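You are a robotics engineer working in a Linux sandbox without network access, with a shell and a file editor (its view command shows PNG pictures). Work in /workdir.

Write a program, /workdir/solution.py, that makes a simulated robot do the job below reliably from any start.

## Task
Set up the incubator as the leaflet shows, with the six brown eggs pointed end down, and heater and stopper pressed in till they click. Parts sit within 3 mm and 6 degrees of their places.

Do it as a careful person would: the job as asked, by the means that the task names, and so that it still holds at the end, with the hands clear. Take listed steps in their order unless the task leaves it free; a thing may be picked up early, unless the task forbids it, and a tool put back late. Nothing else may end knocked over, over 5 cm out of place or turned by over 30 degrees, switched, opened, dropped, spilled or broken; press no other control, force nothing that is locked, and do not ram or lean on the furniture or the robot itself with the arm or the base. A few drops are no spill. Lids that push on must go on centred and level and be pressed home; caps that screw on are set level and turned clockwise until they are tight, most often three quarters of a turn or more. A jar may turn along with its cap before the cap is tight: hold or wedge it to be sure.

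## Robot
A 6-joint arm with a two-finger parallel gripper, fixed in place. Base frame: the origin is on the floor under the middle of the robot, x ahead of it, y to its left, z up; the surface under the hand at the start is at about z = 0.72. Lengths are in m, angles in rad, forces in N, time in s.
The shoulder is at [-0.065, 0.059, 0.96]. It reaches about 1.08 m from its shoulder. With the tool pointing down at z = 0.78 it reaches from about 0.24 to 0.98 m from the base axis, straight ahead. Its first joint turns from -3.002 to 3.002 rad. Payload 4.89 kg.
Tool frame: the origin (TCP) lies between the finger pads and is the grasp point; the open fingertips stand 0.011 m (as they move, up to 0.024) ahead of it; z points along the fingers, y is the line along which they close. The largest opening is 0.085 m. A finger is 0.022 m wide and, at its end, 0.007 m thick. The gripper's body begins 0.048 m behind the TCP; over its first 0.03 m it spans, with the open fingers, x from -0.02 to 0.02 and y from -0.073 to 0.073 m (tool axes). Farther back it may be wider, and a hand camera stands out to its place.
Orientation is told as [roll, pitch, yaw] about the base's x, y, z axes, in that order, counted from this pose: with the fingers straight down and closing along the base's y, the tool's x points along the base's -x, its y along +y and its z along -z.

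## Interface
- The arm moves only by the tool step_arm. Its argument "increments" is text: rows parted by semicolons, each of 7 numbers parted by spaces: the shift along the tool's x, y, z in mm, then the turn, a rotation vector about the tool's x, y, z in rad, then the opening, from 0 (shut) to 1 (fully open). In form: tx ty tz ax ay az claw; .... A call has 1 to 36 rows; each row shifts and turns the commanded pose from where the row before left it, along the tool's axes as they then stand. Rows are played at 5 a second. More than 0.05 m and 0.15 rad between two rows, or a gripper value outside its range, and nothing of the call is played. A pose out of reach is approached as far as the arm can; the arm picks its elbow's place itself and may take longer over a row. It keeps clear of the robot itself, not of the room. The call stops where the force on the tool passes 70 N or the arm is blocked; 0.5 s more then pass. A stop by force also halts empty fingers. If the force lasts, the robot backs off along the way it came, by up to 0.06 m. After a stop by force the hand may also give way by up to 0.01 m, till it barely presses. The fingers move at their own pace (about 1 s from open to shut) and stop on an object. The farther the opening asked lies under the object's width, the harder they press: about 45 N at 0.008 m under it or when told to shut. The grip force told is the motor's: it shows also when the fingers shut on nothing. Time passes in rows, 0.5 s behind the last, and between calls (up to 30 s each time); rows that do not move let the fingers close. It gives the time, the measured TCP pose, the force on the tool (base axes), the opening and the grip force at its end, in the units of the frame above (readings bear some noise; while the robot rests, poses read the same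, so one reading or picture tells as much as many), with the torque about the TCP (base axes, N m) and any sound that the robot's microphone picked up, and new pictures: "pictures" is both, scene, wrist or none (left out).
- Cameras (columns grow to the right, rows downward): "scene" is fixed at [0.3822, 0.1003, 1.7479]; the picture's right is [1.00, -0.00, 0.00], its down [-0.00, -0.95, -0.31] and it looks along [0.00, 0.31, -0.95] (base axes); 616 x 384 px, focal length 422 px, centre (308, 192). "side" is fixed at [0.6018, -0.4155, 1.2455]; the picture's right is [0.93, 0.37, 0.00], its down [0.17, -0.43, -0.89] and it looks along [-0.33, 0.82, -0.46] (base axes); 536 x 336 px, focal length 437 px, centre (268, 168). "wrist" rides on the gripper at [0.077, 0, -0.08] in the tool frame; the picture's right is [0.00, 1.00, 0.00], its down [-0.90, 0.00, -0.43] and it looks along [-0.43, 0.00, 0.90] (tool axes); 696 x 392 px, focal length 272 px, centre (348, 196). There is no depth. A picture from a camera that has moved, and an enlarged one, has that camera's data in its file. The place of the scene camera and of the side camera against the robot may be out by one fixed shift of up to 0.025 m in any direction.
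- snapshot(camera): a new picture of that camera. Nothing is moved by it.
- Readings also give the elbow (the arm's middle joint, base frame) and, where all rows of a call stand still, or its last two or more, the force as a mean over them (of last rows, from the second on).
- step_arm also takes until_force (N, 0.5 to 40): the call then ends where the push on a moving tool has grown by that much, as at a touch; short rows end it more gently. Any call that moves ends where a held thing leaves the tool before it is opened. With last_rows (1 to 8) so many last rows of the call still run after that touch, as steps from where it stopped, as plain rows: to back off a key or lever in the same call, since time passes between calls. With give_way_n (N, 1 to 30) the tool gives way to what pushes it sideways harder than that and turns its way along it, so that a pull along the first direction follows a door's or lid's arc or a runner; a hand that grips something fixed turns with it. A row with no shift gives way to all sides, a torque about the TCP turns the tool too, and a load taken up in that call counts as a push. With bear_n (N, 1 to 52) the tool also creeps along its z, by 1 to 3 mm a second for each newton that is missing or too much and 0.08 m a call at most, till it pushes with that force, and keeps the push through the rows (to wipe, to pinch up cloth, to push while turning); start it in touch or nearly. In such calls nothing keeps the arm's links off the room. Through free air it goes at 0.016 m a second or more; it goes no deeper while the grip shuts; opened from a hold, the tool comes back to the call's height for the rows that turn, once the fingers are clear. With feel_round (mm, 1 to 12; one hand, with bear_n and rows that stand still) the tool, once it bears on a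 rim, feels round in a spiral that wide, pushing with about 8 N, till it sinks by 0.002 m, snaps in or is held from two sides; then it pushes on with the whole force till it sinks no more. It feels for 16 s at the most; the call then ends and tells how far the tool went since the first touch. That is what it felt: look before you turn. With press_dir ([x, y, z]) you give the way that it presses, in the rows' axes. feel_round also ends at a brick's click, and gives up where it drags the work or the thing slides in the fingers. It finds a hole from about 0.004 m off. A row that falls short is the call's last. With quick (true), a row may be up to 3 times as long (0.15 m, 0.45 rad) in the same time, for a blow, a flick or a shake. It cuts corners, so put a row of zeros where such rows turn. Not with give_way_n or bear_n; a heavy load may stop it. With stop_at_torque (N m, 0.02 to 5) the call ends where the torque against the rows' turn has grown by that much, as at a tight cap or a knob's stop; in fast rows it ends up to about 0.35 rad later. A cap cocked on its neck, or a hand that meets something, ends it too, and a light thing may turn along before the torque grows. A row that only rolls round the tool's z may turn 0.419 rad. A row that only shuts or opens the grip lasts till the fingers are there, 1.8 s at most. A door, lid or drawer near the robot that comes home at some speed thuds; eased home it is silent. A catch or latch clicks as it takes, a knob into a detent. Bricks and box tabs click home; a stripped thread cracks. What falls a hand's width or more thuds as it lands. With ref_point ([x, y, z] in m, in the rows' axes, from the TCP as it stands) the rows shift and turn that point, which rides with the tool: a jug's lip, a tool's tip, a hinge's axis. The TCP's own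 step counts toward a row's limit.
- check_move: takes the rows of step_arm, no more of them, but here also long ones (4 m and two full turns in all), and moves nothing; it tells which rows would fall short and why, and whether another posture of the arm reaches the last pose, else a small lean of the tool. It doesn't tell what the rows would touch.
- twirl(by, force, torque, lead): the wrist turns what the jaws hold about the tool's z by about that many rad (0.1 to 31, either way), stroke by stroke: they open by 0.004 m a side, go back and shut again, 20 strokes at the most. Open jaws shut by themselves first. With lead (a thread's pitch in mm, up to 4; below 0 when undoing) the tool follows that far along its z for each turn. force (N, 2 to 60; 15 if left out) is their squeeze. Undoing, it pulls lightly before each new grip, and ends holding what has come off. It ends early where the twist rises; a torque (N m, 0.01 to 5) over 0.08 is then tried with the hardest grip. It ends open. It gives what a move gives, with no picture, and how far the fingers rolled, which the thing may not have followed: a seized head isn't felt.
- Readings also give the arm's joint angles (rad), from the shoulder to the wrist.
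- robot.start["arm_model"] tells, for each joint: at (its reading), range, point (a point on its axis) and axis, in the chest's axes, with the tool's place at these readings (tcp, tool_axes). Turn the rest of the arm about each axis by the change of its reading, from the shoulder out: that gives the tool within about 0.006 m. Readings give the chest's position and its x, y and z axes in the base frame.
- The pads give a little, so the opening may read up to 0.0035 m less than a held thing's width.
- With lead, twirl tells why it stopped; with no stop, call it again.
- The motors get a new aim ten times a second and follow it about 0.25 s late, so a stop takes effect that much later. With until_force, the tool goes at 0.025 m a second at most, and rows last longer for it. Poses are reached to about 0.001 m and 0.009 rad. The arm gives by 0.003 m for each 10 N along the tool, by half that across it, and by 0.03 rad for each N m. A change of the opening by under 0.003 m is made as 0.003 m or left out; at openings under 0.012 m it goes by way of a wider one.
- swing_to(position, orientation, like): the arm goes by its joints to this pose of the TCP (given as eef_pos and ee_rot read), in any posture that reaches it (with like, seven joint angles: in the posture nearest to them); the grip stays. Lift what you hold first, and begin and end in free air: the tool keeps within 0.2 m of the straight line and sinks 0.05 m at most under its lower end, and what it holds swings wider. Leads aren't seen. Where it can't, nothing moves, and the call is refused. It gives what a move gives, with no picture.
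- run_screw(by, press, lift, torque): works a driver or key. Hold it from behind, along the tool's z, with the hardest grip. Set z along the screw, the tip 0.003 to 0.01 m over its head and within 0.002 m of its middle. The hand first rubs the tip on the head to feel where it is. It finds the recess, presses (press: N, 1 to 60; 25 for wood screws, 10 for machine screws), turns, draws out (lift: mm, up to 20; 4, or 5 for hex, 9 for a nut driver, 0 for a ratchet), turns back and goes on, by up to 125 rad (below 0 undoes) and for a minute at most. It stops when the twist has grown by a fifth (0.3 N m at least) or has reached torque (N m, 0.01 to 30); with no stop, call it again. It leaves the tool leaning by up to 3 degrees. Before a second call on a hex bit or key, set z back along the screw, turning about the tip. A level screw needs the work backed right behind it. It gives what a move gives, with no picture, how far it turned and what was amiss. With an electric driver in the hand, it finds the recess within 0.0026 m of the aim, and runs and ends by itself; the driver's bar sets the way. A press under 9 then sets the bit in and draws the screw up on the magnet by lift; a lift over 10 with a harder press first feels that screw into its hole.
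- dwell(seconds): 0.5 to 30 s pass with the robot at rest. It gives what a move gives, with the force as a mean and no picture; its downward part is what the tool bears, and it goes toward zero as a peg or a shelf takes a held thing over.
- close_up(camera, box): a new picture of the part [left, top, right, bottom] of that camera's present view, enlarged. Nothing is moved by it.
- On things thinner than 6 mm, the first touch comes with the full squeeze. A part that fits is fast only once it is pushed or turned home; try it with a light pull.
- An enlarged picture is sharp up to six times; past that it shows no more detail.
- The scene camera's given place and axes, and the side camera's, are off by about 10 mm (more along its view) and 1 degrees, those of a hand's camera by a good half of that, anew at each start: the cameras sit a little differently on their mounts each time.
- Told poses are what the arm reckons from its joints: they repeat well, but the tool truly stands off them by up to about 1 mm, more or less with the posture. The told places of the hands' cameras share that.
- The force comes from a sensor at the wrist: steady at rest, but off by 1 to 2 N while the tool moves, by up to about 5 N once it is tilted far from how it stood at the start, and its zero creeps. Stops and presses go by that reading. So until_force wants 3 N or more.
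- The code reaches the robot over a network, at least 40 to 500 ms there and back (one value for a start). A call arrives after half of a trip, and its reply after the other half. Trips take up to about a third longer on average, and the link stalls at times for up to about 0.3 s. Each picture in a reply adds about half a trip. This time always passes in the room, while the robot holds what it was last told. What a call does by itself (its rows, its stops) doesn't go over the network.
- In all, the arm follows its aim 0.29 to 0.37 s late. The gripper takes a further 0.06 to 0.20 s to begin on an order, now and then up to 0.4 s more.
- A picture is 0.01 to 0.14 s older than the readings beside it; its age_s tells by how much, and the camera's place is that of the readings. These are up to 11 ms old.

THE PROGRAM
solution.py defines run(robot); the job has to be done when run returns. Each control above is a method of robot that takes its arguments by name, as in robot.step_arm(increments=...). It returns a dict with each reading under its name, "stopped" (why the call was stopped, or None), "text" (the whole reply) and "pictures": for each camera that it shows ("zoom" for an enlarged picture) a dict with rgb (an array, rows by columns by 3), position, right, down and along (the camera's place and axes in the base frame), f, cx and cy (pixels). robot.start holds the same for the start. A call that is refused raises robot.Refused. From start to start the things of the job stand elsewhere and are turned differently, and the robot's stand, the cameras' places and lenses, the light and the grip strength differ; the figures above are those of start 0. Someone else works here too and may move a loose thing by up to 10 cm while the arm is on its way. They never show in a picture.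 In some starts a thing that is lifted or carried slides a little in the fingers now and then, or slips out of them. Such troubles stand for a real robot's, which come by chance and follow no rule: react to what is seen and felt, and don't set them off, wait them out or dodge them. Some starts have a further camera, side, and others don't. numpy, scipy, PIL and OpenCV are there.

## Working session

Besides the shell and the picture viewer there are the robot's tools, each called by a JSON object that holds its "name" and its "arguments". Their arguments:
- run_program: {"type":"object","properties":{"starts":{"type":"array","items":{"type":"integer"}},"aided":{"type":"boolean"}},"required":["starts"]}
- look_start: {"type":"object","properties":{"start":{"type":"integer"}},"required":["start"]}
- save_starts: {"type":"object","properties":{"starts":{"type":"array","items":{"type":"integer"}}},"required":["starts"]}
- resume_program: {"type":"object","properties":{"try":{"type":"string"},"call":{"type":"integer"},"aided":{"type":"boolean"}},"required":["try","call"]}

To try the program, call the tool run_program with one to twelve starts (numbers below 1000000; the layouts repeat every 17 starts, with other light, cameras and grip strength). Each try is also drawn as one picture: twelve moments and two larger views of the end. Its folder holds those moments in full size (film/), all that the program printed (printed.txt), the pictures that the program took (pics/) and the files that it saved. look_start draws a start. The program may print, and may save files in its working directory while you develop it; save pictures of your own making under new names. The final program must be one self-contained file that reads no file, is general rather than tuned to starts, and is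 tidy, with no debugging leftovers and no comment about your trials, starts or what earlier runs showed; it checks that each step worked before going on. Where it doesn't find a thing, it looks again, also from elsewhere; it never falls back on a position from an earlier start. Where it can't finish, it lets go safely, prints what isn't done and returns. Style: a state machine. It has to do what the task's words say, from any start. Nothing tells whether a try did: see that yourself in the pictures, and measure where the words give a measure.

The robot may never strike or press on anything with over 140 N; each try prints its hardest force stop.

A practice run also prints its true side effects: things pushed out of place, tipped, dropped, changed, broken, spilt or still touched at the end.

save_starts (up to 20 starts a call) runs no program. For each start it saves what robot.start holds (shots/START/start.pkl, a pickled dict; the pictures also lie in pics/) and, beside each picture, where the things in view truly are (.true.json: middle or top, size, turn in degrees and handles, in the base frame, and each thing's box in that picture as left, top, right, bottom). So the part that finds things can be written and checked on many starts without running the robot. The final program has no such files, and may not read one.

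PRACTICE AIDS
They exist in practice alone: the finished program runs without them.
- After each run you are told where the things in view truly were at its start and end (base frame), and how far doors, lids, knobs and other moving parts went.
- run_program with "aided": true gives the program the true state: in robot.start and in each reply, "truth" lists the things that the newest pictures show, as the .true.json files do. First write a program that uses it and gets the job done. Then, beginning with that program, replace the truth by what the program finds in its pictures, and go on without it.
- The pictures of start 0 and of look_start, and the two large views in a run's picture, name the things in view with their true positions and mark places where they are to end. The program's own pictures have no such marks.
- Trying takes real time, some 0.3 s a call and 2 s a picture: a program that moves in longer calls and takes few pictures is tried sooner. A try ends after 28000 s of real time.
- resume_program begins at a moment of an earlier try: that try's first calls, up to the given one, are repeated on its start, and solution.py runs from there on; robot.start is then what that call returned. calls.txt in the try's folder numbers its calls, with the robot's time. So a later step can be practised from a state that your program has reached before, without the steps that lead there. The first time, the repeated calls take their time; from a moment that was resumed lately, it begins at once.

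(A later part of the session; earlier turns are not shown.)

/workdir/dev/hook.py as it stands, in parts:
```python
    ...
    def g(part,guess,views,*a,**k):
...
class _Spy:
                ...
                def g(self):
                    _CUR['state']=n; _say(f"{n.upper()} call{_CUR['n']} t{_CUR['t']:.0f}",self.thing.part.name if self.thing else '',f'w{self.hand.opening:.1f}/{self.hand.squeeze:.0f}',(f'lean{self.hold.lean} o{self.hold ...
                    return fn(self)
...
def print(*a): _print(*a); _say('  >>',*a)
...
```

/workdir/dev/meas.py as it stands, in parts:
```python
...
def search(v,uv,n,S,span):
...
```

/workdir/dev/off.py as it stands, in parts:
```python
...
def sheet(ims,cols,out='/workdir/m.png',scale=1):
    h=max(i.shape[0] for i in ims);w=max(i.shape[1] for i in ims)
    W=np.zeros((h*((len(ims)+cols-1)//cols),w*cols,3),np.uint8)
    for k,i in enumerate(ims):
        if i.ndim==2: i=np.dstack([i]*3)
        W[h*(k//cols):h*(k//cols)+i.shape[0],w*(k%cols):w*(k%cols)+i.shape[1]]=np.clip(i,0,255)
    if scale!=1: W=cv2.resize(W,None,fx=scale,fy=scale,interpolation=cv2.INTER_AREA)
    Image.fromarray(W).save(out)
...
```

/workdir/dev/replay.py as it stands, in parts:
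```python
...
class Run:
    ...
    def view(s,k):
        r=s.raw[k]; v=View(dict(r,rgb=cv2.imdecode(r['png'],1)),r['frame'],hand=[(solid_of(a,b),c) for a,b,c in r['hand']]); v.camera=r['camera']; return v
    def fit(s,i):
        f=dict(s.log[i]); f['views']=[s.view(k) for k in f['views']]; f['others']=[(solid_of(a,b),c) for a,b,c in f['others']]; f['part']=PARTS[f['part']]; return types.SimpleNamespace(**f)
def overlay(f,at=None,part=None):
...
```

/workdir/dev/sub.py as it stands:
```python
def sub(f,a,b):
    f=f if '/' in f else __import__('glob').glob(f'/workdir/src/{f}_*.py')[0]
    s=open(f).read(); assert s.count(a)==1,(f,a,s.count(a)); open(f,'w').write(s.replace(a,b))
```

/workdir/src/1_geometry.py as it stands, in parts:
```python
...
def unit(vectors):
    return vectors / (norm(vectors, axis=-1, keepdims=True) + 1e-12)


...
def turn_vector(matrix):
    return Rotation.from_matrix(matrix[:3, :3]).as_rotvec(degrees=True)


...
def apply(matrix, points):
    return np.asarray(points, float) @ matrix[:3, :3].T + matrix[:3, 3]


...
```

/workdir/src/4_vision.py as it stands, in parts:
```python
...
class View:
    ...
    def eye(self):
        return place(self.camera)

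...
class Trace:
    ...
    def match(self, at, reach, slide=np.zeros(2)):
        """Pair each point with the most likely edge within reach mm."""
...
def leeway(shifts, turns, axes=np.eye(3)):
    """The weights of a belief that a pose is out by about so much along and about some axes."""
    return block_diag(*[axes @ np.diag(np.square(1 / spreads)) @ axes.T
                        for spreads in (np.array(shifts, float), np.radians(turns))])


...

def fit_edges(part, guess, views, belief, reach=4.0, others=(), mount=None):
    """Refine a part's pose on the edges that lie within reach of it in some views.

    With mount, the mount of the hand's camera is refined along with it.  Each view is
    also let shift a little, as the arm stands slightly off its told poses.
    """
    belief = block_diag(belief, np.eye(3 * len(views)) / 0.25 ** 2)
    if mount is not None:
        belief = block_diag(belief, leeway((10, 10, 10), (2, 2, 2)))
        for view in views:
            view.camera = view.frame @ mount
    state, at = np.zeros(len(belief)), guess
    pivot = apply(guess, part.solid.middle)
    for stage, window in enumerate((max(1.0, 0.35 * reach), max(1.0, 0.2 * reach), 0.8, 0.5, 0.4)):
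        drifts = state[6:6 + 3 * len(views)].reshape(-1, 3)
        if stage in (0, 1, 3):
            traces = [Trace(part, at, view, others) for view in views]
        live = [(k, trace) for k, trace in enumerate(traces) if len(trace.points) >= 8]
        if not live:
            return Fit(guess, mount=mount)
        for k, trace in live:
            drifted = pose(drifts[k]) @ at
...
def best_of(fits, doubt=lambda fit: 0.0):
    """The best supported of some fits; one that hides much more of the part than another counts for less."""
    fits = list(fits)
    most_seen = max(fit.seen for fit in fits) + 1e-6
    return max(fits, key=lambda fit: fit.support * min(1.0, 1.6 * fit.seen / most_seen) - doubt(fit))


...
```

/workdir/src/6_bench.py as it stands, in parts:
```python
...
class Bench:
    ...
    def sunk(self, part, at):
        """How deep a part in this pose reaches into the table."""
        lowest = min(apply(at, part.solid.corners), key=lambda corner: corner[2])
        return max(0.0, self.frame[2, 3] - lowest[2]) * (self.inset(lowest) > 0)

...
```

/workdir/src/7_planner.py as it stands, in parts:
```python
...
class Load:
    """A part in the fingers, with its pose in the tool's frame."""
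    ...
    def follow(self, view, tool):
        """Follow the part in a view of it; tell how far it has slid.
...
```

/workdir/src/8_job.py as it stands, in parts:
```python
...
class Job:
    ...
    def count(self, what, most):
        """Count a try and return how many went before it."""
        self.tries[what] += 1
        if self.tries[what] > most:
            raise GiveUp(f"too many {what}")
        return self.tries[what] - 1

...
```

```bash
cd /workdir && cat src/7_planner.py
```

```text
# ---------------------------------------------------------------------------- planning

STAND_OFF = 45.0            # from where the fingers go in to a part, and how far they draw back
HOVER = 35.0                # how far above its entry a part is looked at in the fingers
STEEPEST_TOOL = 62.0
LEAST_GAP = 0.7
TRAVEL_GAP = 24.0


@dataclass(frozen=True, eq=False)
class Hold:
    """A grip on a part, with the tool's pose in the part's frame and the opening before and after."""
    grip: Grip
    side: float
    lean: float
    opening: int

    @property
    def tool(self):
        return self.grip.tool(self.side, self.lean)


class Load:
    """A part in the fingers, with its pose in the tool's frame."""

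    def __init__(self, part, hold, held):
        self.part, self.insertions = part, 0
        pivot = pose(apply(held, (0, 0, hold.grip.height)))
        self.held = pivot @ swing((held @ hold.tool)[:3, 1], np.eye(3)[1]) @ inv(pivot) @ held

    def follow(self, view, tool):
        """Follow the part in a view of it; tell how far it has slid.

        One view tells little of depth, so the part is taken to have sunk straight down
        between the pads unless it has clearly done more than that.
        """
        at, corners = tool @ self.held, self.part.solid.corners
        across = unit(np.cross(tool[:3, 1], UP))
        axes = np.c_[across, tool[:3, 1], np.cross(across, tool[:3, 1])]
        sunk, free = (best_of(fit_edges(self.part, at, [view], leeway(*spreads, axes), reach) for reach in (2, 5, 10))
                      for spreads in (((0.01, 1, 5), (0.02, 0.02, 0.02)), ((3, 1, 5), (0.02, 6, 0.02))))
        apart = np.abs((apply(free.at, corners) - apply(sunk.at, corners)) @ across).max()
        fit = free if apart > 2 and free.support > sunk.support + 0.08 else sunk
        if fit.support < FAIR_SUPPORT:
            return 0.0
        self.held = inv(tool) @ fit.at
        return norm(apply(fit.at, corners) - apply(at, corners), axis=1).max()


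def backed(tool, distance=STAND_OFF):
    return tool @ shift(z=-distance)


def descent(depth, end):
    """Heights to lower a part through: in small steps at its seat's rim and at the end."""
    coarse = np.arange(depth - 4, end + 3, -3.0)
    heights = [*np.arange(depth + 3, max(end, depth - 4), -1.0), *coarse]
    return [*heights, *np.arange(heights[-1] - 1, end - 0.1, -1.0)]


class Planner:
    """Chooses holds, turns in the seat and routes that the arm can take and that keep clear of things."""
    BALL = unit(np.array(list(product((-1, 0, 1), repeat=3)), float)) * 62

    def __init__(self, arm, bench):
        self.arm, self.bench = arm, bench
        self.barred = []            # tool poses that have failed for the part in work

    def is_barred(self, tool):
        return any(norm(place(tool) - place(other)) < 8 and norm(turn_vector(inv(tool) @ other)) < 12
                   for other in self.barred)

    def hand_points(self, tool, opening):
        joints, _ = self.arm.posture(tool)
        return np.vstack([apply(tool, gripper_skin(round(opening))), (joints[:, None] + self.BALL).reshape(-1, 3)])

    def effort(self, tool, *nearby):
        """What it costs the arm to take this pose; it has to reach the nearby ones as well."""
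        lean, twist = self.arm.lean_and_twist(tool)
        strain = max(self.arm.posture(each)[1] for each in (tool, *nearby))
        if strain > 1 or norm(lean) > STEEPEST_TOOL:
            return np.inf
        return (norm(lean) / 25) ** 2 + 8 * strain ** 2 + ((twist - self.arm.heading(place(tool))) / 90) ** 2

    def crowding(self, tools, opening, *but):
        """What it costs to have the hand near things at these poses."""
        gaps = self.bench.gaps(np.vstack([self.hand_points(tool, opening) for tool in tools]), *but)
        return np.inf if gaps.min() < LEAST_GAP else (np.maximum(12 / (gaps + 1) - 0.9, 0) ** 2).sum()

    def holds(self, thing):
        """All holds on a thing that the arm can take, each with its effort."""
        up = thing.at[2, :3]
        level_side = bearing(up) if tilt(thing.at) > 3 else 0.0
        for rank, grip in enumerate(thing.part.grips):
            for side, lean in product(grip.sides or level_side + np.arange(0, 360, 15), grip.leans):
                tool = thing.at @ grip.tool(side, lean)
                if abs(tool[2, 1]) < sin(20) and tool[2, 2] < -cos(STEEPEST_TOOL):
                    effort = self.effort(tool, backed(tool), raised(tool, 60)) + 0.7 * rank + (lean < -15) * 3
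                    for margin, cost in ((7, 0), (4, 1.5)):
                        yield effort + cost, Hold(grip, side, lean, round(grip.width + 2 * margin))

    def best_hold(self, thing, onward):
        """The best hold on a thing; onward tells what it costs to put the thing down from a hold."""
        best, lowest, costs = None, np.inf, {}
        for effort, hold in sorted(self.holds(thing), key=lambda option: option[0]):
            if effort >= lowest:
                break
            tool, kind = thing.at @ hold.tool, (hold.grip, hold.lean)
            if self.is_barred(tool):
                continue
            if kind not in costs:
                costs[kind] = onward(hold)
            cost = effort + costs[kind]
            if cost < lowest:
                cost += self.crowding([tool, backed(tool, 15), backed(tool, 30)], hold.opening, thing)
            if cost < lowest and thing.part.solid.distance(apply(hold.tool, gripper_skin(hold.opening))).min() > 1:
                best, lowest = hold, cost
        return best

    def hold_for_seat(self, thing, step):
        return self.best_hold(thing, lambda hold: self.best_seat(thing, inv(hold.tool), hold.grip, step)[0])

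    def hold_for_turning(self, thing, step):
        """A hold in which a thing can be laid down: with a step, so that a hold for its seat is to be had then."""
        return self.best_hold(thing, lambda hold: self.spare_place(thing, inv(hold.tool), hold.grip, step)[0])

    def spare_spots(self, thing):
        """Free spots on the table, the handiest first."""
        spots = apply(self.bench.frame, [(x, y, 0) for x, y in product(range(-340, 341, 20), repeat=2)])
        room = np.minimum(self.bench.room(spots + 15 * UP, thing), [self.bench.inset(spot) for spot in spots])
        room = room - thing.part.solid.radius
        merit = np.minimum(room, 35) - 0.01 * norm(spots - thing.middle, axis=1) - ((norm(spots[:, :2], axis=1) - 620) / 55) ** 2
        merit[room < 3] = -np.inf
        while merit.max() > -np.inf:
            yield spots[merit.argmax()]
            merit[norm(spots - spots[merit.argmax()], axis=1) < 80] = -np.inf

    def spare_place(self, thing, held, grip, step=None):
        """The cost of the best place to lay a held thing down, the more upright the better, and that place.

        With a step, only places count from which the thing can be taken to its seat.
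        """
        solid, options = thing.part.solid, []
        level = bearing(held[1, :3])
        for (rank, spot), rest, heading, twist in product(
                enumerate(islice(self.spare_spots(thing), 3)), self.bench.rests(thing.part), range(0, 360, 30), (90, 270)):
            at = turn(z=heading) @ rest @ turn(z=twist - level)
            at = pose(spot - (*apply(at, solid.middle)[:2], solid.bottom(at))) @ at
            tool = at @ inv(held)
            if tilt(at) < 135 and not self.is_barred(tool):
                options.append((self.effort(tool, backed(tool), raised(tool, 60)) + 2 * rank + tilt(at) / 30, at))
        was = thing.at
        try:
            for effort, thing.at in sorted(options, key=lambda option: option[0])[:24]:
                tool = thing.at @ inv(held)
                if (effort + self.crowding([tool, backed(tool, 20)], grip.width + 8, thing) < np.inf
                        and (step is None or self.hold_for_seat(thing, step))):
                    return effort, thing.at
            return np.inf, None
        finally:
            thing.at = was

    def best_seat(self, thing, held, grip, step):
        """The cost of the best seat for a thing that lies so in the tool's frame, and that seat in its host."""
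        options = []
        for seat, twist in product(self.bench.free_seats(step, thing), range(0, 360, int(thing.part.period) or 15)):
            tool = self.bench.seat_pose(step, seat) @ turn(z=twist) @ inv(held)
            if not self.is_barred(tool):
                effort = self.effort(tool, backed(tool), raised(tool, step.depth + HOVER))
                options.append((effort, seat @ turn(z=twist), raised(tool, step.short)))
        best, lowest = None, np.inf
        for effort, seat, tool in sorted(options, key=lambda option: option[0]):
            if effort >= lowest:
                break
            cost = effort + self.crowding([tool, backed(tool, 20), raised(tool, 20)], grip.width + 8, thing)
            if cost < lowest:
                best, lowest = seat, cost
        return lowest, best

    def lowest_release(self, thing, goal, held, opening):
        """How far above its seat a thing has to stay for the hand to keep clear."""
        for height in np.arange(0, 30, 0.5):
            tool = raised(goal @ inv(held), height)
            if self.bench.gaps(self.hand_points(tool, opening), thing).min() > LEAST_GAP:
                return height
        return np.inf

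    def from_above(self, point, opening, thing):
        """The best upright pose of the tool with its fingertips at a point on a thing."""
        tools = [pose(point + tip_length(opening) * UP) @ turn(z=heading) @ DOWN for heading in range(0, 360, 15)]
        return min(tools, key=lambda tool: self.effort(tool) + self.crowding([tool], opening, thing))

    def gap(self, tool, opening, thing=None, held=None):
        points = self.hand_points(tool, opening)
        if thing is not None:
            points = np.vstack([points, apply(tool @ held, thing.part.solid.corners)])
        return self.bench.gaps(points, thing).min()

    def within_reach(self, tool, opening):
        """The nearest pose that is easy for the arm and well clear of things."""
        for _ in range(40):
            outward = unit((place(tool) - self.arm.shoulder) * (1, 1, 0))
            if self.arm.posture(tool)[1] > 0.8:
                tool = pose(outward * (-10 if norm(place(tool)[:2]) > 600 else 10)) @ tool
            elif self.gap(tool, opening) < TRAVEL_GAP:
                tool = raised(tool, 10)
            else:
                break
        return tool

    def route(self, start, goal, opening, thing=None, held=None):
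        """The two stops on the lowest way from start to goal that passes over all things."""
        def rise(tool):
            return next((height for height in range(0, 300, 10)
                         if self.gap(raised(tool, height), opening, thing, held) > TRAVEL_GAP), 0)

        lift, drop = rise(start), rise(goal)
        lowest = max(min(start[2, 3] + lift, goal[2, 3] + drop), self.safe_level(start, goal, thing, held))
        for level in np.arange(lowest, lowest + 300, 15):
            first, last = raised(start, max(lift, level - start[2, 3])), raised(goal, max(drop, level - goal[2, 3]))
            if all(self.gap(tool, opening, thing, held) >= TRAVEL_GAP for tool in self.arm.line(first, last, 30, 20)):
                break
        return [first, last]

    def safe_level(self, start, goal, thing, held):
        """The TCP's height over loose things near the way, which somebody may have pushed into it."""
        way = segment(place(start), place(goal), 12, 0)[:, :2]
        if norm(way[0] - way[-1]) < 60:
            return 0.0
        tops = [other.part.solid.top(other.at) for other in self.bench.things
                if other.part.grips and not other.seated and other is not thing
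                and norm(way - other.middle[:2], axis=1).min() < other.part.solid.radius + 140]
        below = 25.0 if thing is None else start[2, 3] - thing.part.solid.bottom(start @ held)
        return max(tops, default=0.0) + below + 10
```

```bash
cd /workdir && python3 - <<'E'
exec(open('dev/replay.py').read().split("if __name__")[0])
r=Run('035_start111')
ims=[]
for i in (190,369):
    f=r.fit(i); ims+=overlay(f,f.guess)+overlay(f)
sheet(ims,2)
E
```

```text
(no output)
```

View /workdir/m.png

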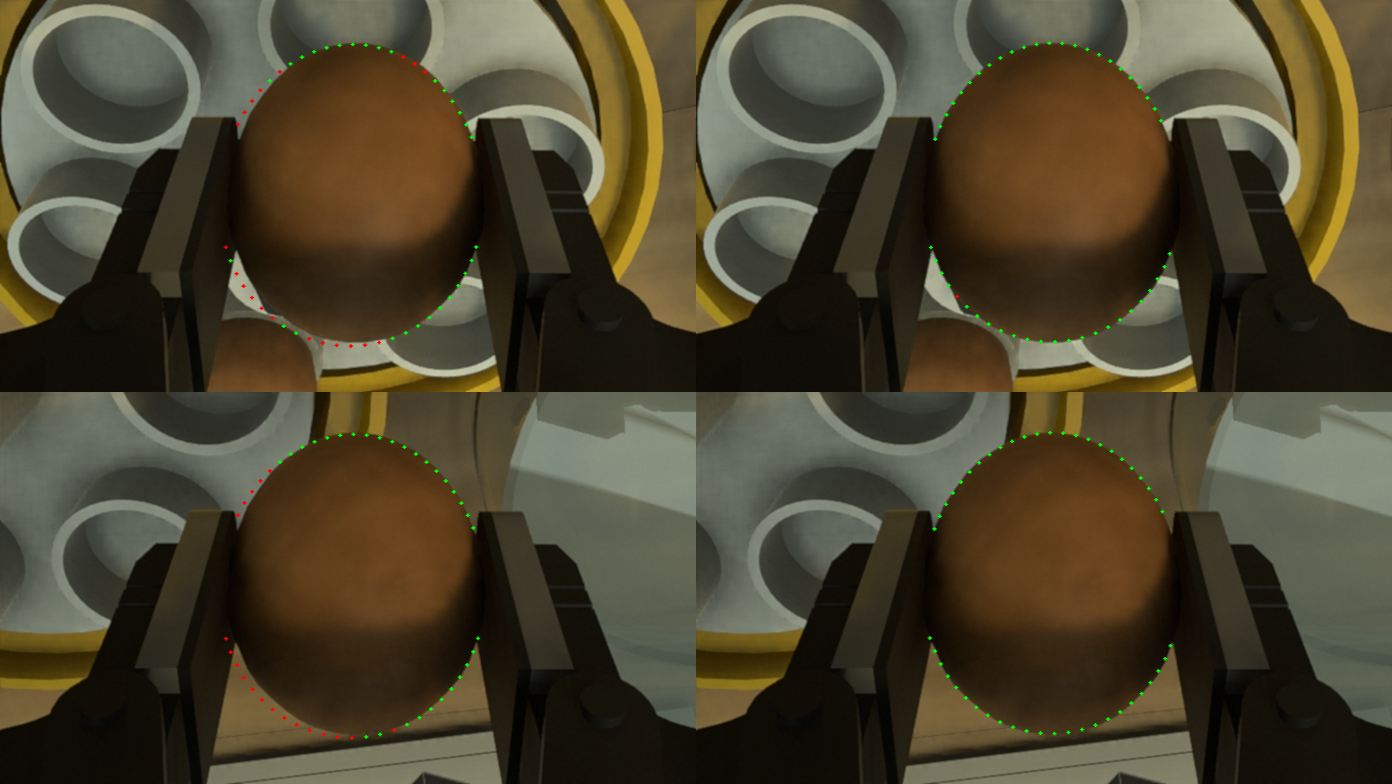

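```bash
cd /workdir && python3 - <<'E'
import glob,re
rows=[]
for f in sorted(glob.glob('runs/0[23]*_*/log.txt')):
    part=''
    for l in open(f):
        if l.startswith(('INSERT','SET_ASIDE')): part=' '.join(l.split()[3:-1])
        m=re.match(r'\s+load#(\d+) \[(\S+) \[(.*?)\] (\S+)\] \[(\S+) \[(.*?)\] (\S+)\] slide (\S+)',l)
        if m:
            a=[float(x) for x in m[3].split()]; b=[float(x) for x in m[6].split()]
            rows.append((f.split('/')[1],m[1],part,float(m[2]),a,float(m[5]),b,float(m[7]),float(m[8])))
print(len(rows))
for r in rows:
    if r[0].startswith('035'): continue
    if r[8]>2.5 or r[3]<0.55: print(*r)
E
```

```text
600
020_start21 127 water pot 0.86 [0.02, -0.08, 4.15] 0.94 [-0.84, 0.19, 4.97] -1.5 4.1
020_start21 172 drive shaft 0.61 [-0.0, 0.56, -0.37] 0.84 [-2.11, 0.5, 1.21] -1.1 3.1
020_start21 295 egg 0.88 [0.27, -0.08, 0.34] 0.98 [-0.91, 0.04, 1.59] 3.9 3.6
020_start24 136 water pot 0.65 [-0.0, 0.57, 0.41] 0.92 [-1.7, 0.81, 1.76] -2.1 3.3
020_start24 160 drive shaft 0.54 [-0.0, 0.19, 0.02] 0.75 [-2.01, 0.18, 1.17] -1.3 3.1
020_start25 126 drive shaft 0.65 [-0.0, 0.45, 0.53] 0.74 [-2.4, 0.2, 2.36] -0.9 3.8
020_start28 121 water pot 0.78 [0.01, -0.23, 2.61] 0.95 [-1.29, -0.21, 3.38] -0.3 2.6
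020_start28 124 water pot 0.55 [0.02, -0.14, 5.14] 0.91 [-0.4, 0.01, 6.3] -14.0 10.8
020_start28 201 egg 0.83 [-0.0, -0.01, 0.7] 1.0 [-1.13, -0.13, 1.62] 2.7 3.1
020_start28 262 heater 0.39 [0.0, 0.75, -0.67] 0.38 [0.25, 0.73, -1.03] 1.0 0.0
020_start28 267 heater 0.37 [0.0, 0.72, -0.92] 0.37 [0.23, 0.72, -0.95] 1.1 0.0
020_start28 272 heater 0.34 [0.0, 0.74, -0.52] 0.39 [-1.43, 0.73, 2.3] -8.0 0.0
020_start28 277 heater 0.37 [0.0, 0.73, -0.69] 0.38 [-1.26, 0.7, 1.48] -8.5 0.0
020_start28 282 heater 0.36 [0.01, 0.73, -0.9] 0.37 [0.18, 0.73, -0.92] 0.9 0.0
020_start28 287 heater 0.38 [0.0, 0.72, -0.73] 0.38 [0.26, 0.71, -1.06] 0.9 0.0
020_start28 292 heater 0.37 [0.01, 0.73, -0.78] 0.37 [-1.3, 0.72, 1.71] -8.4 0.0
020_start28 297 heater 0.39 [0.0, 0.74, -0.36] 0.39 [0.17, 0.72, -0.83] 0.9 0.0
020_start28 298 heater 0.4 [0.0, 0.74, -0.38] 0.39 [0.19, 0.73, -0.95] 0.6 0.0
020_start30 132 drive shaft 0.6 [-0.0, 0.24, 0.28] 0.77 [-1.72, 0.15, 1.0] -1.6 2.9
020_start30 239 egg 0.54 [0.07, 0.75, 4.91] 0.56 [1.08, 0.51, 5.02] 10.5 5.0
020_start30 245 egg 0.44 [-0.0, 0.43, 0.03] 0.62 [-2.15, -1.62, 2.86] 19.4 12.3
028_start24 58 water pot 0.89 [0.02, 0.07, 7.97] 0.97 [-0.97, 0.09, 8.6] -1.0 8.0
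028_start24 66 drive shaft 0.46 [-0.0, 0.34, 0.19] 0.75 [-1.82, 0.31, 1.04] -1.6 3.1
028_start30 54 water pot 0.85 [-0.01, 0.54, 3.28] 0.94 [-1.05, 0.55, 4.07] -0.9 3.3
028_start30 68 drive shaft 0.58 [-0.0, 0.18, 0.2] 0.73 [-1.99, 0.1, 1.16] -1.6 3.2
029_start102 68 drive shaft 0.67 [-0.0, 0.19, 0.2] 0.84 [-1.78, 0.19, 1.17] -1.0 2.7
029_start102 229 thermometer 1.0 [-2.55, -0.05, 3.06] 0.91 [-2.96, -0.05, 2.72] -0.6 4.0
029_start104 64 drive shaft 0.58 [-0.0, 0.54, 0.62] 0.84 [-2.13, 0.42, 1.88] -1.2 3.5
029_start104 129 egg 0.91 [-0.0, 0.58, 0.01] 1.0 [-0.99, 0.54, 0.96] 3.1 2.8
029_start105 68 water pot 0.94 [0.0, 0.09, 5.37] 0.97 [-0.58, 0.13, 5.68] -0.6 5.4
029_start105 131 drive shaft 0.66 [-0.0, -0.12, 0.1] 0.81 [-1.93, -0.08, 0.86] -1.5 3.0
029_start105 227 egg 0.91 [-0.0, 0.01, 0.26] 1.0 [-1.12, 0.08, 1.03] 3.1 2.9
029_start107 67 drive shaft 0.51 [0.01, -0.24, -2.63] 0.8 [-2.64, -0.55, 1.68] -1.3 3.9
029_start108 64 drive shaft 0.69 [0.0, 0.13, 0.48] 0.82 [-1.94, 0.06, 1.46] -1.4 3.2
029_start112 53 water pot 0.81 [-0.0, 0.06, 0.31] 0.99 [-1.86, 0.4, 1.88] -0.9 3.0
029_start114 67 drive shaft 0.62 [-0.0, -0.18, 0.32] 0.71 [-1.77, -0.14, 1.17] -1.3 2.9
031_start105 109 water pot 0.76 [0.0, -0.43, 0.36] 0.94 [-1.97, -0.02, 1.95] -1.2 3.2
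031_start105 220 egg carrier 0.16 [-0.0, 0.2, 0.44] 0.22 [-1.01, -0.07, 0.38] -0.6 0.0
031_start105 222 egg carrier 0.16 [0.0, 0.26, 0.39] 0.2 [-0.87, 0.19, 0.19] -0.7 0.0
034_start109 178 egg 0.89 [-0.0, 0.35, 0.32] 1.0 [-1.67, 0.33, 1.79] 3.5 4.0
034_start109 255 egg 0.92 [0.0, 0.44, 0.34] 1.0 [-1.44, 0.35, 1.54] 3.3 3.6
034_start109 269 egg 0.92 [-0.0, 0.54, 0.4] 1.0 [-1.57, 0.62, 1.7] 3.4 3.8
034_start110 168 egg 0.89 [-0.0, 0.2, 0.53] 0.98 [-1.56, 0.02, 1.74] 3.7 3.9
034_start110 178 egg 0.88 [-0.0, -0.34, 0.11] 1.0 [-1.37, -0.47, 1.44] 4.1 3.8
034_start110 289 egg 0.91 [-0.0, -0.37, 0.47] 1.0 [-1.38, -0.42, 1.51] 3.5 3.6
034_start115 228 egg 0.87 [0.07, 0.18, 0.39] 1.0 [-1.63, 0.2, 1.65] 3.0 3.7
034_start115 270 egg 0.88 [-0.0, 0.5, 0.31] 1.0 [-1.71, 0.61, 1.43] 3.0 3.6
034_start116 54 water pot 0.97 [-0.01, -0.27, 5.68] 0.95 [-0.55, -0.22, 6.07] -2.1 5.7
034_start116 453 thermometer 0.71 [0.54, -0.07, 0.46] 0.9 [-1.74, 0.2, 6.03] 0.2 6.4
```

```bash
cd /workdir && cat src/1_geometry.py | sed -n 1,110p && cat > t.py <<'E'
exec(open('dev/sub.py').read())
sub('4','''def fit_edges(part, guess, views, belief, reach=4.0, others=(), mount=None):''','''def fit_edges(part, guess, views, belief, reach=4.0, others=(), mount=None, depth=0.0):''')
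sub('4','''    also let shift a little, as the arm stands slightly off its told poses.
    """
    belief = block_diag(belief, np.eye(3 * len(views)) / 0.25 ** 2)
''','''    also let shift a little, as the arm stands slightly off its told poses, and by about
    depth along its line of sight, where the part's apparent size is not to count.
    """
    pivot = apply(guess, part.solid.middle)
    sights = [unit(pivot - view.eye) for view in views]
    belief = block_diag(belief, *[inv(0.25 ** 2 * np.eye(3) + depth ** 2 * np.outer(sight, sight)) for sight in sights])
''')
sub('4','''    state, at = np.zeros(len(belief)), guess
    pivot = apply(guess, part.solid.middle)
''','''    state, at = np.zeros(len(belief)), guess
''')
sub('7','''        sunk, free = (best_of(fit_edges(self.part, at, [view], leeway(*spreads, axes), reach) for reach in (2, 5, 10))
''','''        sunk, free = (best_of(fit_edges(self.part, at, [view], leeway(*spreads, axes), reach, depth=2.0)
                              for reach in (2, 5, 10))
''')
E
python3 t.py; cat > t.py <<'E'
exec(open('dev/replay.py').read().split("if __name__")[0])
import os
from multiprocessing import Pool
def one(d):
    out=[]
    try: r=Run(d.split('/')[1])
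    except Exception: return out
    for i,f in enumerate(r.log):
        if f['state']!='load': continue
        f=r.fit(i); L=Load.__new__(Load); L.part=f.part; L.held=h0=inv(f.tool)@f.guess
        seen=[]; g=globals(); bo=g['best_of']
        def spy(x):
            q=bo(x); seen.append(q); return q
        g['best_of']=spy
        s=L.follow(f.views[0],f.tool); g['best_of']=bo
        m=f.part.solid.middle
        old=norm(apply(f.at,f.part.solid.corners)-apply(f.guess,f.part.solid.corners),axis=1).max()
        out.append((s,old,f'{d[5:]} #{i} {f.part.name} '+' '.join(f'[{q.support:.2f} {apply(inv(f.tool)@q.at,m)-apply(h0,m)} {turn_vector(inv(f.tool)@q.at@inv(h0))[1]:.1f}]' for q in seen)+f' slide {s:.1f} old {old:.1f}'))
    return out
with Pool(8) as p: rows=sum(p.map(one,sorted(glob.glob('runs/02[089]_*')+glob.glob('runs/03[14]_*')+['runs/035_start111'])),[])
print(len(rows))
for s,old,t in rows:
    if s>2 or old>3.5: print(t)
E
nproc; time python3 t.py
```

```text
"""Set up the egg incubator as its leaflet shows.

Order of work: two water pots, drive shaft, egg carrier, six eggs, dome, heater,
thermometer, filler stopper.  Each part is found by colour and outline, measured by
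fitting its edges in close-ups of the hand camera, set into its seat with guarded
moves and then looked at again.

Lengths are in mm, angles in degrees and forces in N.  A pose is a 4 x 4 matrix.
"""
import re
from collections import Counter
from contextlib import suppress
from dataclasses import dataclass
from enum import Enum, auto
from functools import lru_cache
from itertools import islice, product

import cv2
import numpy as np
from numpy.linalg import inv, norm
from scipy.linalg import block_diag
from scipy.spatial.transform import Rotation


# --------------------------------------------------------------------------- geometry

UP = np.array([0.0, 0.0, 1.0])


def sin(degrees):
    return np.sin(np.radians(degrees))


def cos(degrees):
    return np.cos(np.radians(degrees))


def wrap(degrees, period=360.0):
    return (degrees + period / 2) % period - period / 2


def bearing(vector):
    return np.degrees(np.arctan2(vector[1], vector[0]))


def unit(vectors):
    return vectors / (norm(vectors, axis=-1, keepdims=True) + 1e-12)


def pose(position=(0, 0, 0), rotation=np.eye(3)):
    matrix = np.eye(4)
    matrix[:3, :3], matrix[:3, 3] = rotation, position
    return matrix


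def shift(x=0.0, y=0.0, z=0.0):
    return pose((x, y, z))


def turn(x=0.0, y=0.0, z=0.0):
    """The pose turned by this rotation vector."""
    return pose(rotation=cv2.Rodrigues(np.radians([float(x), y, z]))[0])


def turn_vector(matrix):
    return Rotation.from_matrix(matrix[:3, :3]).as_rotvec(degrees=True)


def swing(start, end):
    """The shortest turn that takes one direction into another."""
    axis = np.cross(start, end)
    angle = np.degrees(np.arctan2(norm(axis), np.dot(start, end)))
    return turn(*(unit(axis) * angle if norm(axis) > 1e-9 else (angle, 0, 0)))


def apply(matrix, points):
    return np.asarray(points, float) @ matrix[:3, :3].T + matrix[:3, 3]


def place(matrix):
    return matrix[:3, 3]


def yaw(matrix):
    """The heading of a pose once its z axis is swung upright."""
    return bearing((swing(matrix[:3, 2], UP) @ matrix)[:3, 0])


def angle_between(a, b):
    return np.degrees(np.arccos(np.clip(np.dot(unit(a), unit(b)), -1, 1)))


def tilt(matrix):
    return angle_between(matrix[:3, 2], UP)


def levelled(matrix):
    return pose(place(matrix)) @ turn(z=yaw(matrix))


def raised(matrix, height):
    return shift(z=height) @ matrix


def circle(radius, z, centre=(0, 0), count=32, span=(0, 360)):
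    angles = np.linspace(*span, count, endpoint=span != (0, 360))
    return np.c_[centre[0] + radius * cos(angles), centre[1] + radius * sin(angles), np.full(count, z)]


def segment(start, end, count=6, trim=0.15):
2
543
020_start21 #127 water pot [0.85 [0.02 0.12 3.62] 0.0] [0.94 [-0.45  0.18  4.4 ] -1.5] slide 3.6 old 4.1
020_start21 #295 egg [0.98 [0.25 0.02 0.3 ] 0.0] [0.98 [-0.62  0.03  1.16] 4.0] slide 0.4 old 3.6
020_start25 #126 drive shaft [0.70 [ 0.    0.33 -0.81] -0.0] [0.74 [-2.04  0.22  1.81] -0.8] slide 0.9 old 3.8
020_start28 #124 water pot [0.71 [0.02 0.15 4.66] -0.0] [0.91 [0.04 0.01 5.71] -14.0] slide 10.3 old 10.8
020_start30 #132 drive shaft [0.58 [ 0.    0.16 -1.1 ] -0.0] [0.77 [-1.49  0.15  0.67] -1.6] slide 2.6 old 2.9
020_start30 #239 egg [0.52 [0.09 1.35 6.07] 0.0] [0.54 [1.26 0.49 4.81] 10.5] slide 6.2 old 5.0
020_start30 #245 egg [0.52 [-0.   -0.67  0.65] 0.0] [0.63 [-1.7  -1.6   2.13] 19.8] slide 11.7 old 12.3
028_start24 #58 water pot [0.91 [0.02 0.05 7.2 ] -0.0] [0.95 [-0.33  0.06  7.72] -1.0] slide 7.2 old 8.0
028_start24 #66 drive shaft [0.62 [ 0.    0.21 -1.39] -0.0] [0.73 [-1.53  0.3   0.62] -1.6] slide 2.6 old 3.1
028_start30 #54 water pot [0.94 [-0.01  0.57  2.63] -0.0] [0.95 [-0.73  0.59  3.62] -0.9] slide 2.7 old 3.3
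028_start30 #68 drive shaft [0.58 [ 0.    0.13 -1.07] -0.0] [0.73 [-1.73  0.11  0.76] -1.6] slide 2.8 old 3.2
029_start102 #229 thermometer [1.00 [-2.22 -0.06  2.66] 0.0] [0.91 [-2.61 -0.06  2.3 ] -0.6] slide 3.5 old 4.0
029_start104 #64 drive shaft [0.69 [-0.    0.37 -0.73] -0.0] [0.84 [-1.78  0.42  1.4 ] -1.2] slide 3.0 old 3.5
029_start105 #68 water pot [1.00 [0.   0.1  4.98] -0.0] [0.98 [-0.15  0.13  5.2 ] -0.6] slide 5.0 old 5.4
029_start105 #131 drive shaft [0.65 [ 0.   -0.08 -0.95] -0.0] [0.81 [-1.62 -0.08  0.48] -1.5] slide 2.6 old 3.0
029_start107 #67 drive shaft [0.68 [ 0.   -0.43 -1.29] -0.0] [0.81 [-2.23 -0.53  1.03] -1.3] slide 3.3 old 3.9
029_start108 #64 drive shaft [0.69 [0.   0.12 0.16] -0.0] [0.82 [-1.66  0.06  1.06] -1.4] slide 2.8 old 3.2
029_start114 #174 thermometer [0.76 [-1.55  0.77  1.3 ] 0.0] [0.76 [-1.23  0.75  1.29] 0.5] slide 2.2 old 2.2
034_start109 #178 egg [0.98 [-0.    0.36 -0.25] 0.0] [1.00 [-1.35  0.33  1.37] 3.5] slide 0.4 old 4.0
034_start109 #255 egg [0.96 [-0.    0.39 -0.17] 0.0] [1.00 [-1.16  0.35  1.18] 3.4] slide 0.4 old 3.6
034_start109 #269 egg [1.00 [ 0.    0.61 -0.16] 0.0] [1.00 [-1.26  0.62  1.31] 3.4] slide 0.6 old 3.8
034_start110 #168 egg [0.94 [-0.    0.13  0.01] 0.0] [0.98 [-1.23  0.04  1.35] 3.7] slide 0.1 old 3.9
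034_start110 #178 egg [0.92 [-0.   -0.35 -0.18] 0.0] [1.00 [-1.11 -0.47  1.1 ] 4.2] slide 0.4 old 3.8
034_start110 #289 egg [0.96 [ 0.   -0.34 -0.02] 0.0] [1.00 [-1.09 -0.42  1.17] 3.6] slide 0.3 old 3.6
034_start115 #228 egg [1.00 [0.   0.19 0.01] 0.0] [1.00 [-1.25  0.19  1.2 ] 3.1] slide 0.2 old 3.7
034_start115 #270 egg [1.00 [ 0.    0.58 -0.26] 0.0] [1.00 [-1.35  0.61  1.03] 3.0] slide 0.6 old 3.6
034_start116 #54 water pot [0.92 [-0.01 -0.31  5.12] -0.0] [0.92 [-0.14 -0.3   5.49] -2.0] slide 5.1 old 5.7
034_start116 #453 thermometer [0.92 [ 0.52 -0.07  0.45] 0.0] [0.93 [-1.09  0.12  4.38] 0.1] slide 0.7 old 6.4
035_start111 #190 egg [0.84 [-0.01  0.52  0.57] 0.0] [0.98 [-1.8   0.65  2.7 ] 4.8] slide 5.3 old 6.1
035_start111 #201 egg [1.00 [-0.    0.54 -0.1 ] 0.0] [1.00 [-1.42  0.49  1.53] 4.1] slide 0.5 old 4.4
035_start111 #212 egg [0.89 [-0.    0.05  0.27] 0.0] [1.00 [-1.55 -0.01  2.01] 4.2] slide 4.3 old 5.0
035_start111 #273 egg [0.75 [-0.2   0.36 -2.79] -0.0] [0.80 [-1.54  0.33 -1.06] -1.1] slide 2.8 old 2.5
035_start111 #279 egg [0.94 [-0.    0.59  0.48] 0.0] [1.00 [-1.4   0.57  2.04] 4.6] slide 0.8 old 5.0
035_start111 #369 egg [0.94 [0.   0.6  0.62] 0.0] [1.00 [-1.62  0.53  2.56] 4.6] slide 0.9 old 5.8
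035_start111 #463 egg [0.90 [0.   0.84 0.25] 0.0] [0.96 [-1.13  0.82  1.54] 3.9] slide 0.9 old 4.1
035_start111 #555 egg [0.92 [-0.    0.43  0.37] 0.0] [0.94 [-1.36  0.35  1.99] 4.1] slide 0.6 old 4.7
035_start111 #646 egg [0.87 [-0.    0.64  0.2 ] 0.0] [1.00 [-1.4   0.64  1.73] 4.5] slide 4.2 old 4.8
035_start111 #738 egg [0.85 [ 0.    1.1  -0.32] 0.0] [0.98 [-1.37  1.01  1.23] 4.3] slide 3.9 old 4.2
035_start111 #831 egg [0.96 [-0.    0.86  0.16] 0.0] [0.98 [-1.31  0.8   1.6 ] 4.0] slide 0.9 old 4.3
035_start111 #925 egg [0.79 [ 0.   -0.19  0.37] 0.0] [0.85 [-0.9  -0.29  1.52] 4.6] slide 0.4 old 4.1
035_start111 #983 egg [0.67 [-0.19 -0.18 -2.19] -0.0] [0.65 [-0.82 -0.17 -1.4 ] -0.9] slide 2.2 old 1.9
035_start111 #1013 egg [0.71 [-0.04  0.92 -0.43] -0.0] [0.74 [ 1.18  0.43 -1.6 ] -5.8] slide 1.0 old 5.3
035_start111 #1020 egg [0.96 [ 0.    0.64 -0.15] 0.0] [1.00 [-1.52  0.6   1.64] 4.3] slide 0.7 old 4.7
035_start111 #1113 egg [0.92 [ 0.    0.72 -0.74] 0.0] [1.00 [-1.75  0.74  1.32] 4.0] slide 4.1 old 4.6
035_start111 #1205 egg [0.92 [-0.    0.38 -0.19] 0.0] [0.98 [-1.34  0.39  1.36] 4.3] slide 0.4 old 4.3
real	0m23.417s
user	0m40.216s
sys	0m2.830s
```

```bash
cd /workdir && python3 - <<'E'
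import glob,re
for f in sorted(glob.glob('runs/02[89]_*/log.txt')+glob.glob('runs/03*/log.txt')):
    L=open(f).read().split('\n'); 
    for i,l in enumerate(L):
        if l.startswith('INSERT') and 'drive shaft' in l:
            blk=[]
            for m in L[i+1:]:
                if m[:1].isupper(): break
                blk.append(m)
            s=re.search(r'slide (\S+)',blk[0]); F=[re.search(r'F \[.*?\]',b)[0] for b in blk if ' call' in b]
            print(f[5:-8],s and s[1],'feel' if any('feel_round' in b for b in blk) else '-',F)
E
```

```text
028_start24 3.1 - ['F [-0.2, 0.1, 0.0]', 'F [0.6, 0.3, -0.2]']
028_start25 0.0 feel ['F [0.4, 0.3, -0.2]', 'F [0.3, -0.1, -0.3]', 'F [0.4, 0.6, 0.1]']
028_start26 0.3 - ['F [0.3, -0.1, 0.7]', 'F [0.4, -0.3, 2.3]']
028_start30 3.2 - ['F [0.1, 0.8, 0.4]', 'F [-0.3, 0.2, 1.0]']
029_start100 0.5 - ['F [0.3, 0.1, 0.0]', 'F [-0.2, -0.2, 3.2]']
029_start101 0.1 - ['F [0.2, 0.2, 0.1]', 'F [1.1, 0.0, 2.3]']
029_start102 2.7 - ['F [0.0, 0.3, 0.2]', 'F [-0.2, 2.7, 0.9]']
029_start103 0.2 - ['F [-0.4, 0.0, -0.1]', 'F [-0.5, -0.1, 0.7]']
029_start104 3.5 - ['F [0.0, 0.0, 0.6]', 'F [3.4, 2.2, 1.7]']
029_start105 3.0 - ['F [0.4, -0.3, 0.0]', 'F [1.4, 0.3, 0.3]']
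029_start106 0.3 - ['F [0.4, -0.1, 0.1]', 'F [0.1, -0.4, 2.8]']
029_start107 3.9 - ['F [0.4, 0.3, 0.0]', 'F [2.9, 0.8, 0.9]']
029_start108 3.2 - ['F [0.4, 0.4, 0.4]', 'F [1.1, 3.4, 0.9]']
029_start112 0.2 - ['F [0.1, 0.7, 0.4]', 'F [0.3, -0.5, 0.5]']
029_start113 0.7 - ['F [0.5, -0.1, -0.3]', 'F [-0.7, -0.8, 3.0]']
029_start114 2.9 - ['F [0.5, -0.1, 0.1]', 'F [1.1, 4.0, 1.3]']
031_start102 0.6 - ['F [-0.5, 0.0, 0.6]', 'F [-0.5, 0.1, 3.2]']
031_start105 0.2 - ['F [0.5, 0.3, 0.4]', 'F [0.2, -0.1, 2.9]']
031_start113 1.0 - ['F [0.3, 0.1, -1.1]', 'F [0.2, -0.5, 1.8]']
031_start3 0.5 - ['F [-0.1, -0.9, 0.7]', 'F [0.0, -0.5, 3.1]']
034_start109 0.4 - ['F [0.0, -0.1, 0.3]', 'F [-0.3, -0.6, 3.2]']
034_start110 0.3 - ['F [0.5, 0.1, 0.2]', 'F [0.8, 3.1, 1.1]']
034_start115 0.5 - ['F [-0.2, 0.5, -0.8]', 'F [-0.1, 0.2, 3.0]']
034_start116 0.5 - ['F [-0.2, -0.1, 0.0]', 'F [0.3, 0.1, 2.0]']
035_start111 1.0 - ['F [0.0, 0.2, 0.3]', 'F [0.4, -0.4, 0.8]']
035_start117 0.5 - ['F [0.0, -0.5, 1.9]', 'F [-0.4, -1.2, 4.1]']
```

```bash
cd /workdir && python3 - <<'E'
exec(open('dev/sub.py').read())
sub('7','''fit = free if apart > 2 and free.support > sunk.support + 0.08 else sunk''','''fit = free if apart * (free.support - sunk.support) > 0.7 else sunk''')
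E
sed -i 's/if s>2 or old>3.5/if s>2/' t.py; python3 t.py
```

```text
543
020_start21 #127 water pot [0.85 [0.02 0.12 3.62] 0.0] [0.94 [-0.45  0.18  4.4 ] -1.5] slide 3.6 old 4.1
020_start28 #124 water pot [0.71 [0.02 0.15 4.66] -0.0] [0.91 [0.04 0.01 5.71] -14.0] slide 4.7 old 10.8
020_start30 #239 egg [0.52 [0.09 1.35 6.07] 0.0] [0.54 [1.26 0.49 4.81] 10.5] slide 6.2 old 5.0
020_start30 #245 egg [0.52 [-0.   -0.67  0.65] 0.0] [0.63 [-1.7  -1.6   2.13] 19.8] slide 11.7 old 12.3
028_start24 #58 water pot [0.91 [0.02 0.05 7.2 ] -0.0] [0.95 [-0.33  0.06  7.72] -1.0] slide 7.2 old 8.0
028_start30 #54 water pot [0.94 [-0.01  0.57  2.63] -0.0] [0.95 [-0.73  0.59  3.62] -0.9] slide 2.7 old 3.3
029_start102 #229 thermometer [1.00 [-2.22 -0.06  2.66] 0.0] [0.91 [-2.61 -0.06  2.3 ] -0.6] slide 3.5 old 4.0
029_start105 #68 water pot [1.00 [0.   0.1  4.98] -0.0] [0.98 [-0.15  0.13  5.2 ] -0.6] slide 5.0 old 5.4
029_start114 #174 thermometer [0.76 [-1.55  0.77  1.3 ] 0.0] [0.76 [-1.23  0.75  1.29] 0.5] slide 2.2 old 2.2
034_start116 #54 water pot [0.92 [-0.01 -0.31  5.12] -0.0] [0.92 [-0.14 -0.3   5.49] -2.0] slide 5.1 old 5.7
035_start111 #273 egg [0.75 [-0.2   0.36 -2.79] -0.0] [0.80 [-1.54  0.33 -1.06] -1.1] slide 2.8 old 2.5
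035_start111 #983 egg [0.67 [-0.19 -0.18 -2.19] -0.0] [0.65 [-0.82 -0.17 -1.4 ] -0.9] slide 2.2 old 1.9
```

```bash
cd /workdir && python3 - <<'E'
exec(open('dev/sub.py').read())
sub('7','''        apart = np.abs((apply(free.at, corners) - apply(sunk.at, corners)) @ across).max()
        fit = free if apart * (free.support - sunk.support) > 0.7 else sunk
''','''        fit = free if solid.apart(free.at, sunk.at) * (free.support - sunk.support) > 0.8 else sunk
''')
sub('7','at, corners = tool @ self.held, self.part.solid.corners','at, solid = tool @ self.held, self.part.solid')
sub('7','return norm(apply(fit.at, corners) - apply(at, corners), axis=1).max()','return solid.apart(fit.at, at)')
E
sed -n 110,175p src/1_geometry.py
```

```text
def segment(start, end, count=6, trim=0.15):
    return np.array(start) + np.linspace(trim, 1 - trim, count)[:, None] * (np.array(end) - start)


def polygon(corners, count=6, trim=0.15):
    return [segment(a, b, count, trim) for a, b in zip(corners, np.roll(corners, -1, axis=0))]


def rectangle(half_x, half_y, z, centre=(0, 0)):
    return np.array([(centre[0] + i * half_x, centre[1] + j * half_y, z)
                     for i, j in ((-1, -1), (1, -1), (1, 1), (-1, 1))], float)


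def hexagon(across_flats, z):
    return circle(across_flats / 2 / cos(30), z, count=6, span=(30, 330))


def ring(outer, low, high, inner=0.0, centre=(0, 0), rounding=0.0):
    """A tube or, without an inner radius, a cylinder along z."""
    return (*centre, inner or -outer - 1e3, outer, low, high, rounding)


def block(xs, ys, zs):
    return [sum(span) / 2 for span in (xs, ys, zs)] + [abs(span[1] - span[0]) / 2 for span in (xs, ys, zs)]


class Solid:
    """A body made of rings and blocks, for clearance, occlusion and silhouettes."""

    def __init__(self, rings=(), blocks=()):
        self.rings = np.array(rings, float).reshape(-1, 7)
        self.blocks = np.array(blocks, float).reshape(-1, 6)
        self.hulls = [self._ring_hull(*row) for row in self.rings]
        self.hulls += [np.vstack([rectangle(a, b, z + side * c, (x, y)) for side in (-1, 1)])
                       for x, y, z, a, b, c in self.blocks]
        self.corners = np.vstack(self.hulls)
        self.middle = (self.corners.min(0) + self.corners.max(0)) / 2
        self.radius = norm(self.corners - self.middle, axis=1).max()

    @staticmethod
    def _ring_hull(x, y, _inner, outer, low, high, rounding):
        arcs = (0, 30, 60, 85) if rounding else (0,)
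        return np.vstack([circle(outer + rounding * cos(arc), end + side * rounding * sin(arc), (x, y), 20)
                          for end, side in ((low, -1), (high, 1)) for arc in arcs])

    def distance(self, points):
        """Signed distance of points, given in the body's frame."""
        best = np.full(len(points), np.inf)
        if len(self.rings):
            x, y, inner, outer, low, high, rounding = self.rings.T
            rho = np.hypot(points[:, :1] - x, points[:, 1:2] - y)
            across = np.maximum(inner - rho, rho - outer)
            along = np.maximum(low - points[:, 2:], points[:, 2:] - high)
            outside = np.hypot(np.maximum(across, 0), np.maximum(along, 0))
            best = (outside + np.minimum(np.maximum(across, along), 0) - rounding).min(1)
        if len(self.blocks):
            x, y, z = (np.abs(points[:, k:k + 1] - self.blocks[:, k]) - self.blocks[:, k + 3] for k in range(3))
            outside = np.sqrt(np.maximum(x, 0) ** 2 + np.maximum(y, 0) ** 2 + np.maximum(z, 0) ** 2)
            best = np.minimum(best, (outside + np.minimum(np.maximum(np.maximum(x, y), z), 0)).min(1))
        return best

    def bottom(self, at):
        return apply(at, self.corners)[:, 2].min()

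    def top(self, at):
        return apply(at, self.corners)[:, 2].max()
```

```bash
cd /workdir && cat >> src/1_geometry.py <<'E'

    def apart(self, first, second):
        """How far the body's points lie apart at most in two poses."""
        return norm(apply(first, self.corners) - apply(second, self.corners), axis=1).max()
E
python3 t.py
```

```text
543
020_start21 #127 water pot [0.85 [0.02 0.12 3.62] 0.0] [0.94 [-0.45  0.18  4.4 ] -1.5] slide 3.6 old 4.1
020_start28 #124 water pot [0.71 [0.02 0.15 4.66] -0.0] [0.91 [0.04 0.01 5.71] -14.0] slide 10.3 old 10.8
020_start30 #239 egg [0.52 [0.09 1.35 6.07] 0.0] [0.54 [1.26 0.49 4.81] 10.5] slide 6.2 old 5.0
020_start30 #245 egg [0.52 [-0.   -0.67  0.65] 0.0] [0.63 [-1.7  -1.6   2.13] 19.8] slide 11.7 old 12.3
028_start24 #58 water pot [0.91 [0.02 0.05 7.2 ] -0.0] [0.95 [-0.33  0.06  7.72] -1.0] slide 7.2 old 8.0
028_start30 #54 water pot [0.94 [-0.01  0.57  2.63] -0.0] [0.95 [-0.73  0.59  3.62] -0.9] slide 2.7 old 3.3
029_start102 #229 thermometer [1.00 [-2.22 -0.06  2.66] 0.0] [0.91 [-2.61 -0.06  2.3 ] -0.6] slide 3.5 old 4.0
029_start105 #68 water pot [1.00 [0.   0.1  4.98] -0.0] [0.98 [-0.15  0.13  5.2 ] -0.6] slide 5.0 old 5.4
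029_start114 #174 thermometer [0.76 [-1.55  0.77  1.3 ] 0.0] [0.76 [-1.23  0.75  1.29] 0.5] slide 2.2 old 2.2
034_start116 #54 water pot [0.92 [-0.01 -0.31  5.12] -0.0] [0.92 [-0.14 -0.3   5.49] -2.0] slide 5.1 old 5.7
035_start111 #273 egg [0.75 [-0.2   0.36 -2.79] -0.0] [0.80 [-1.54  0.33 -1.06] -1.1] slide 2.8 old 2.5
035_start111 #983 egg [0.67 [-0.19 -0.18 -2.19] -0.0] [0.65 [-0.82 -0.17 -1.4 ] -0.9] slide 2.2 old 1.9
```

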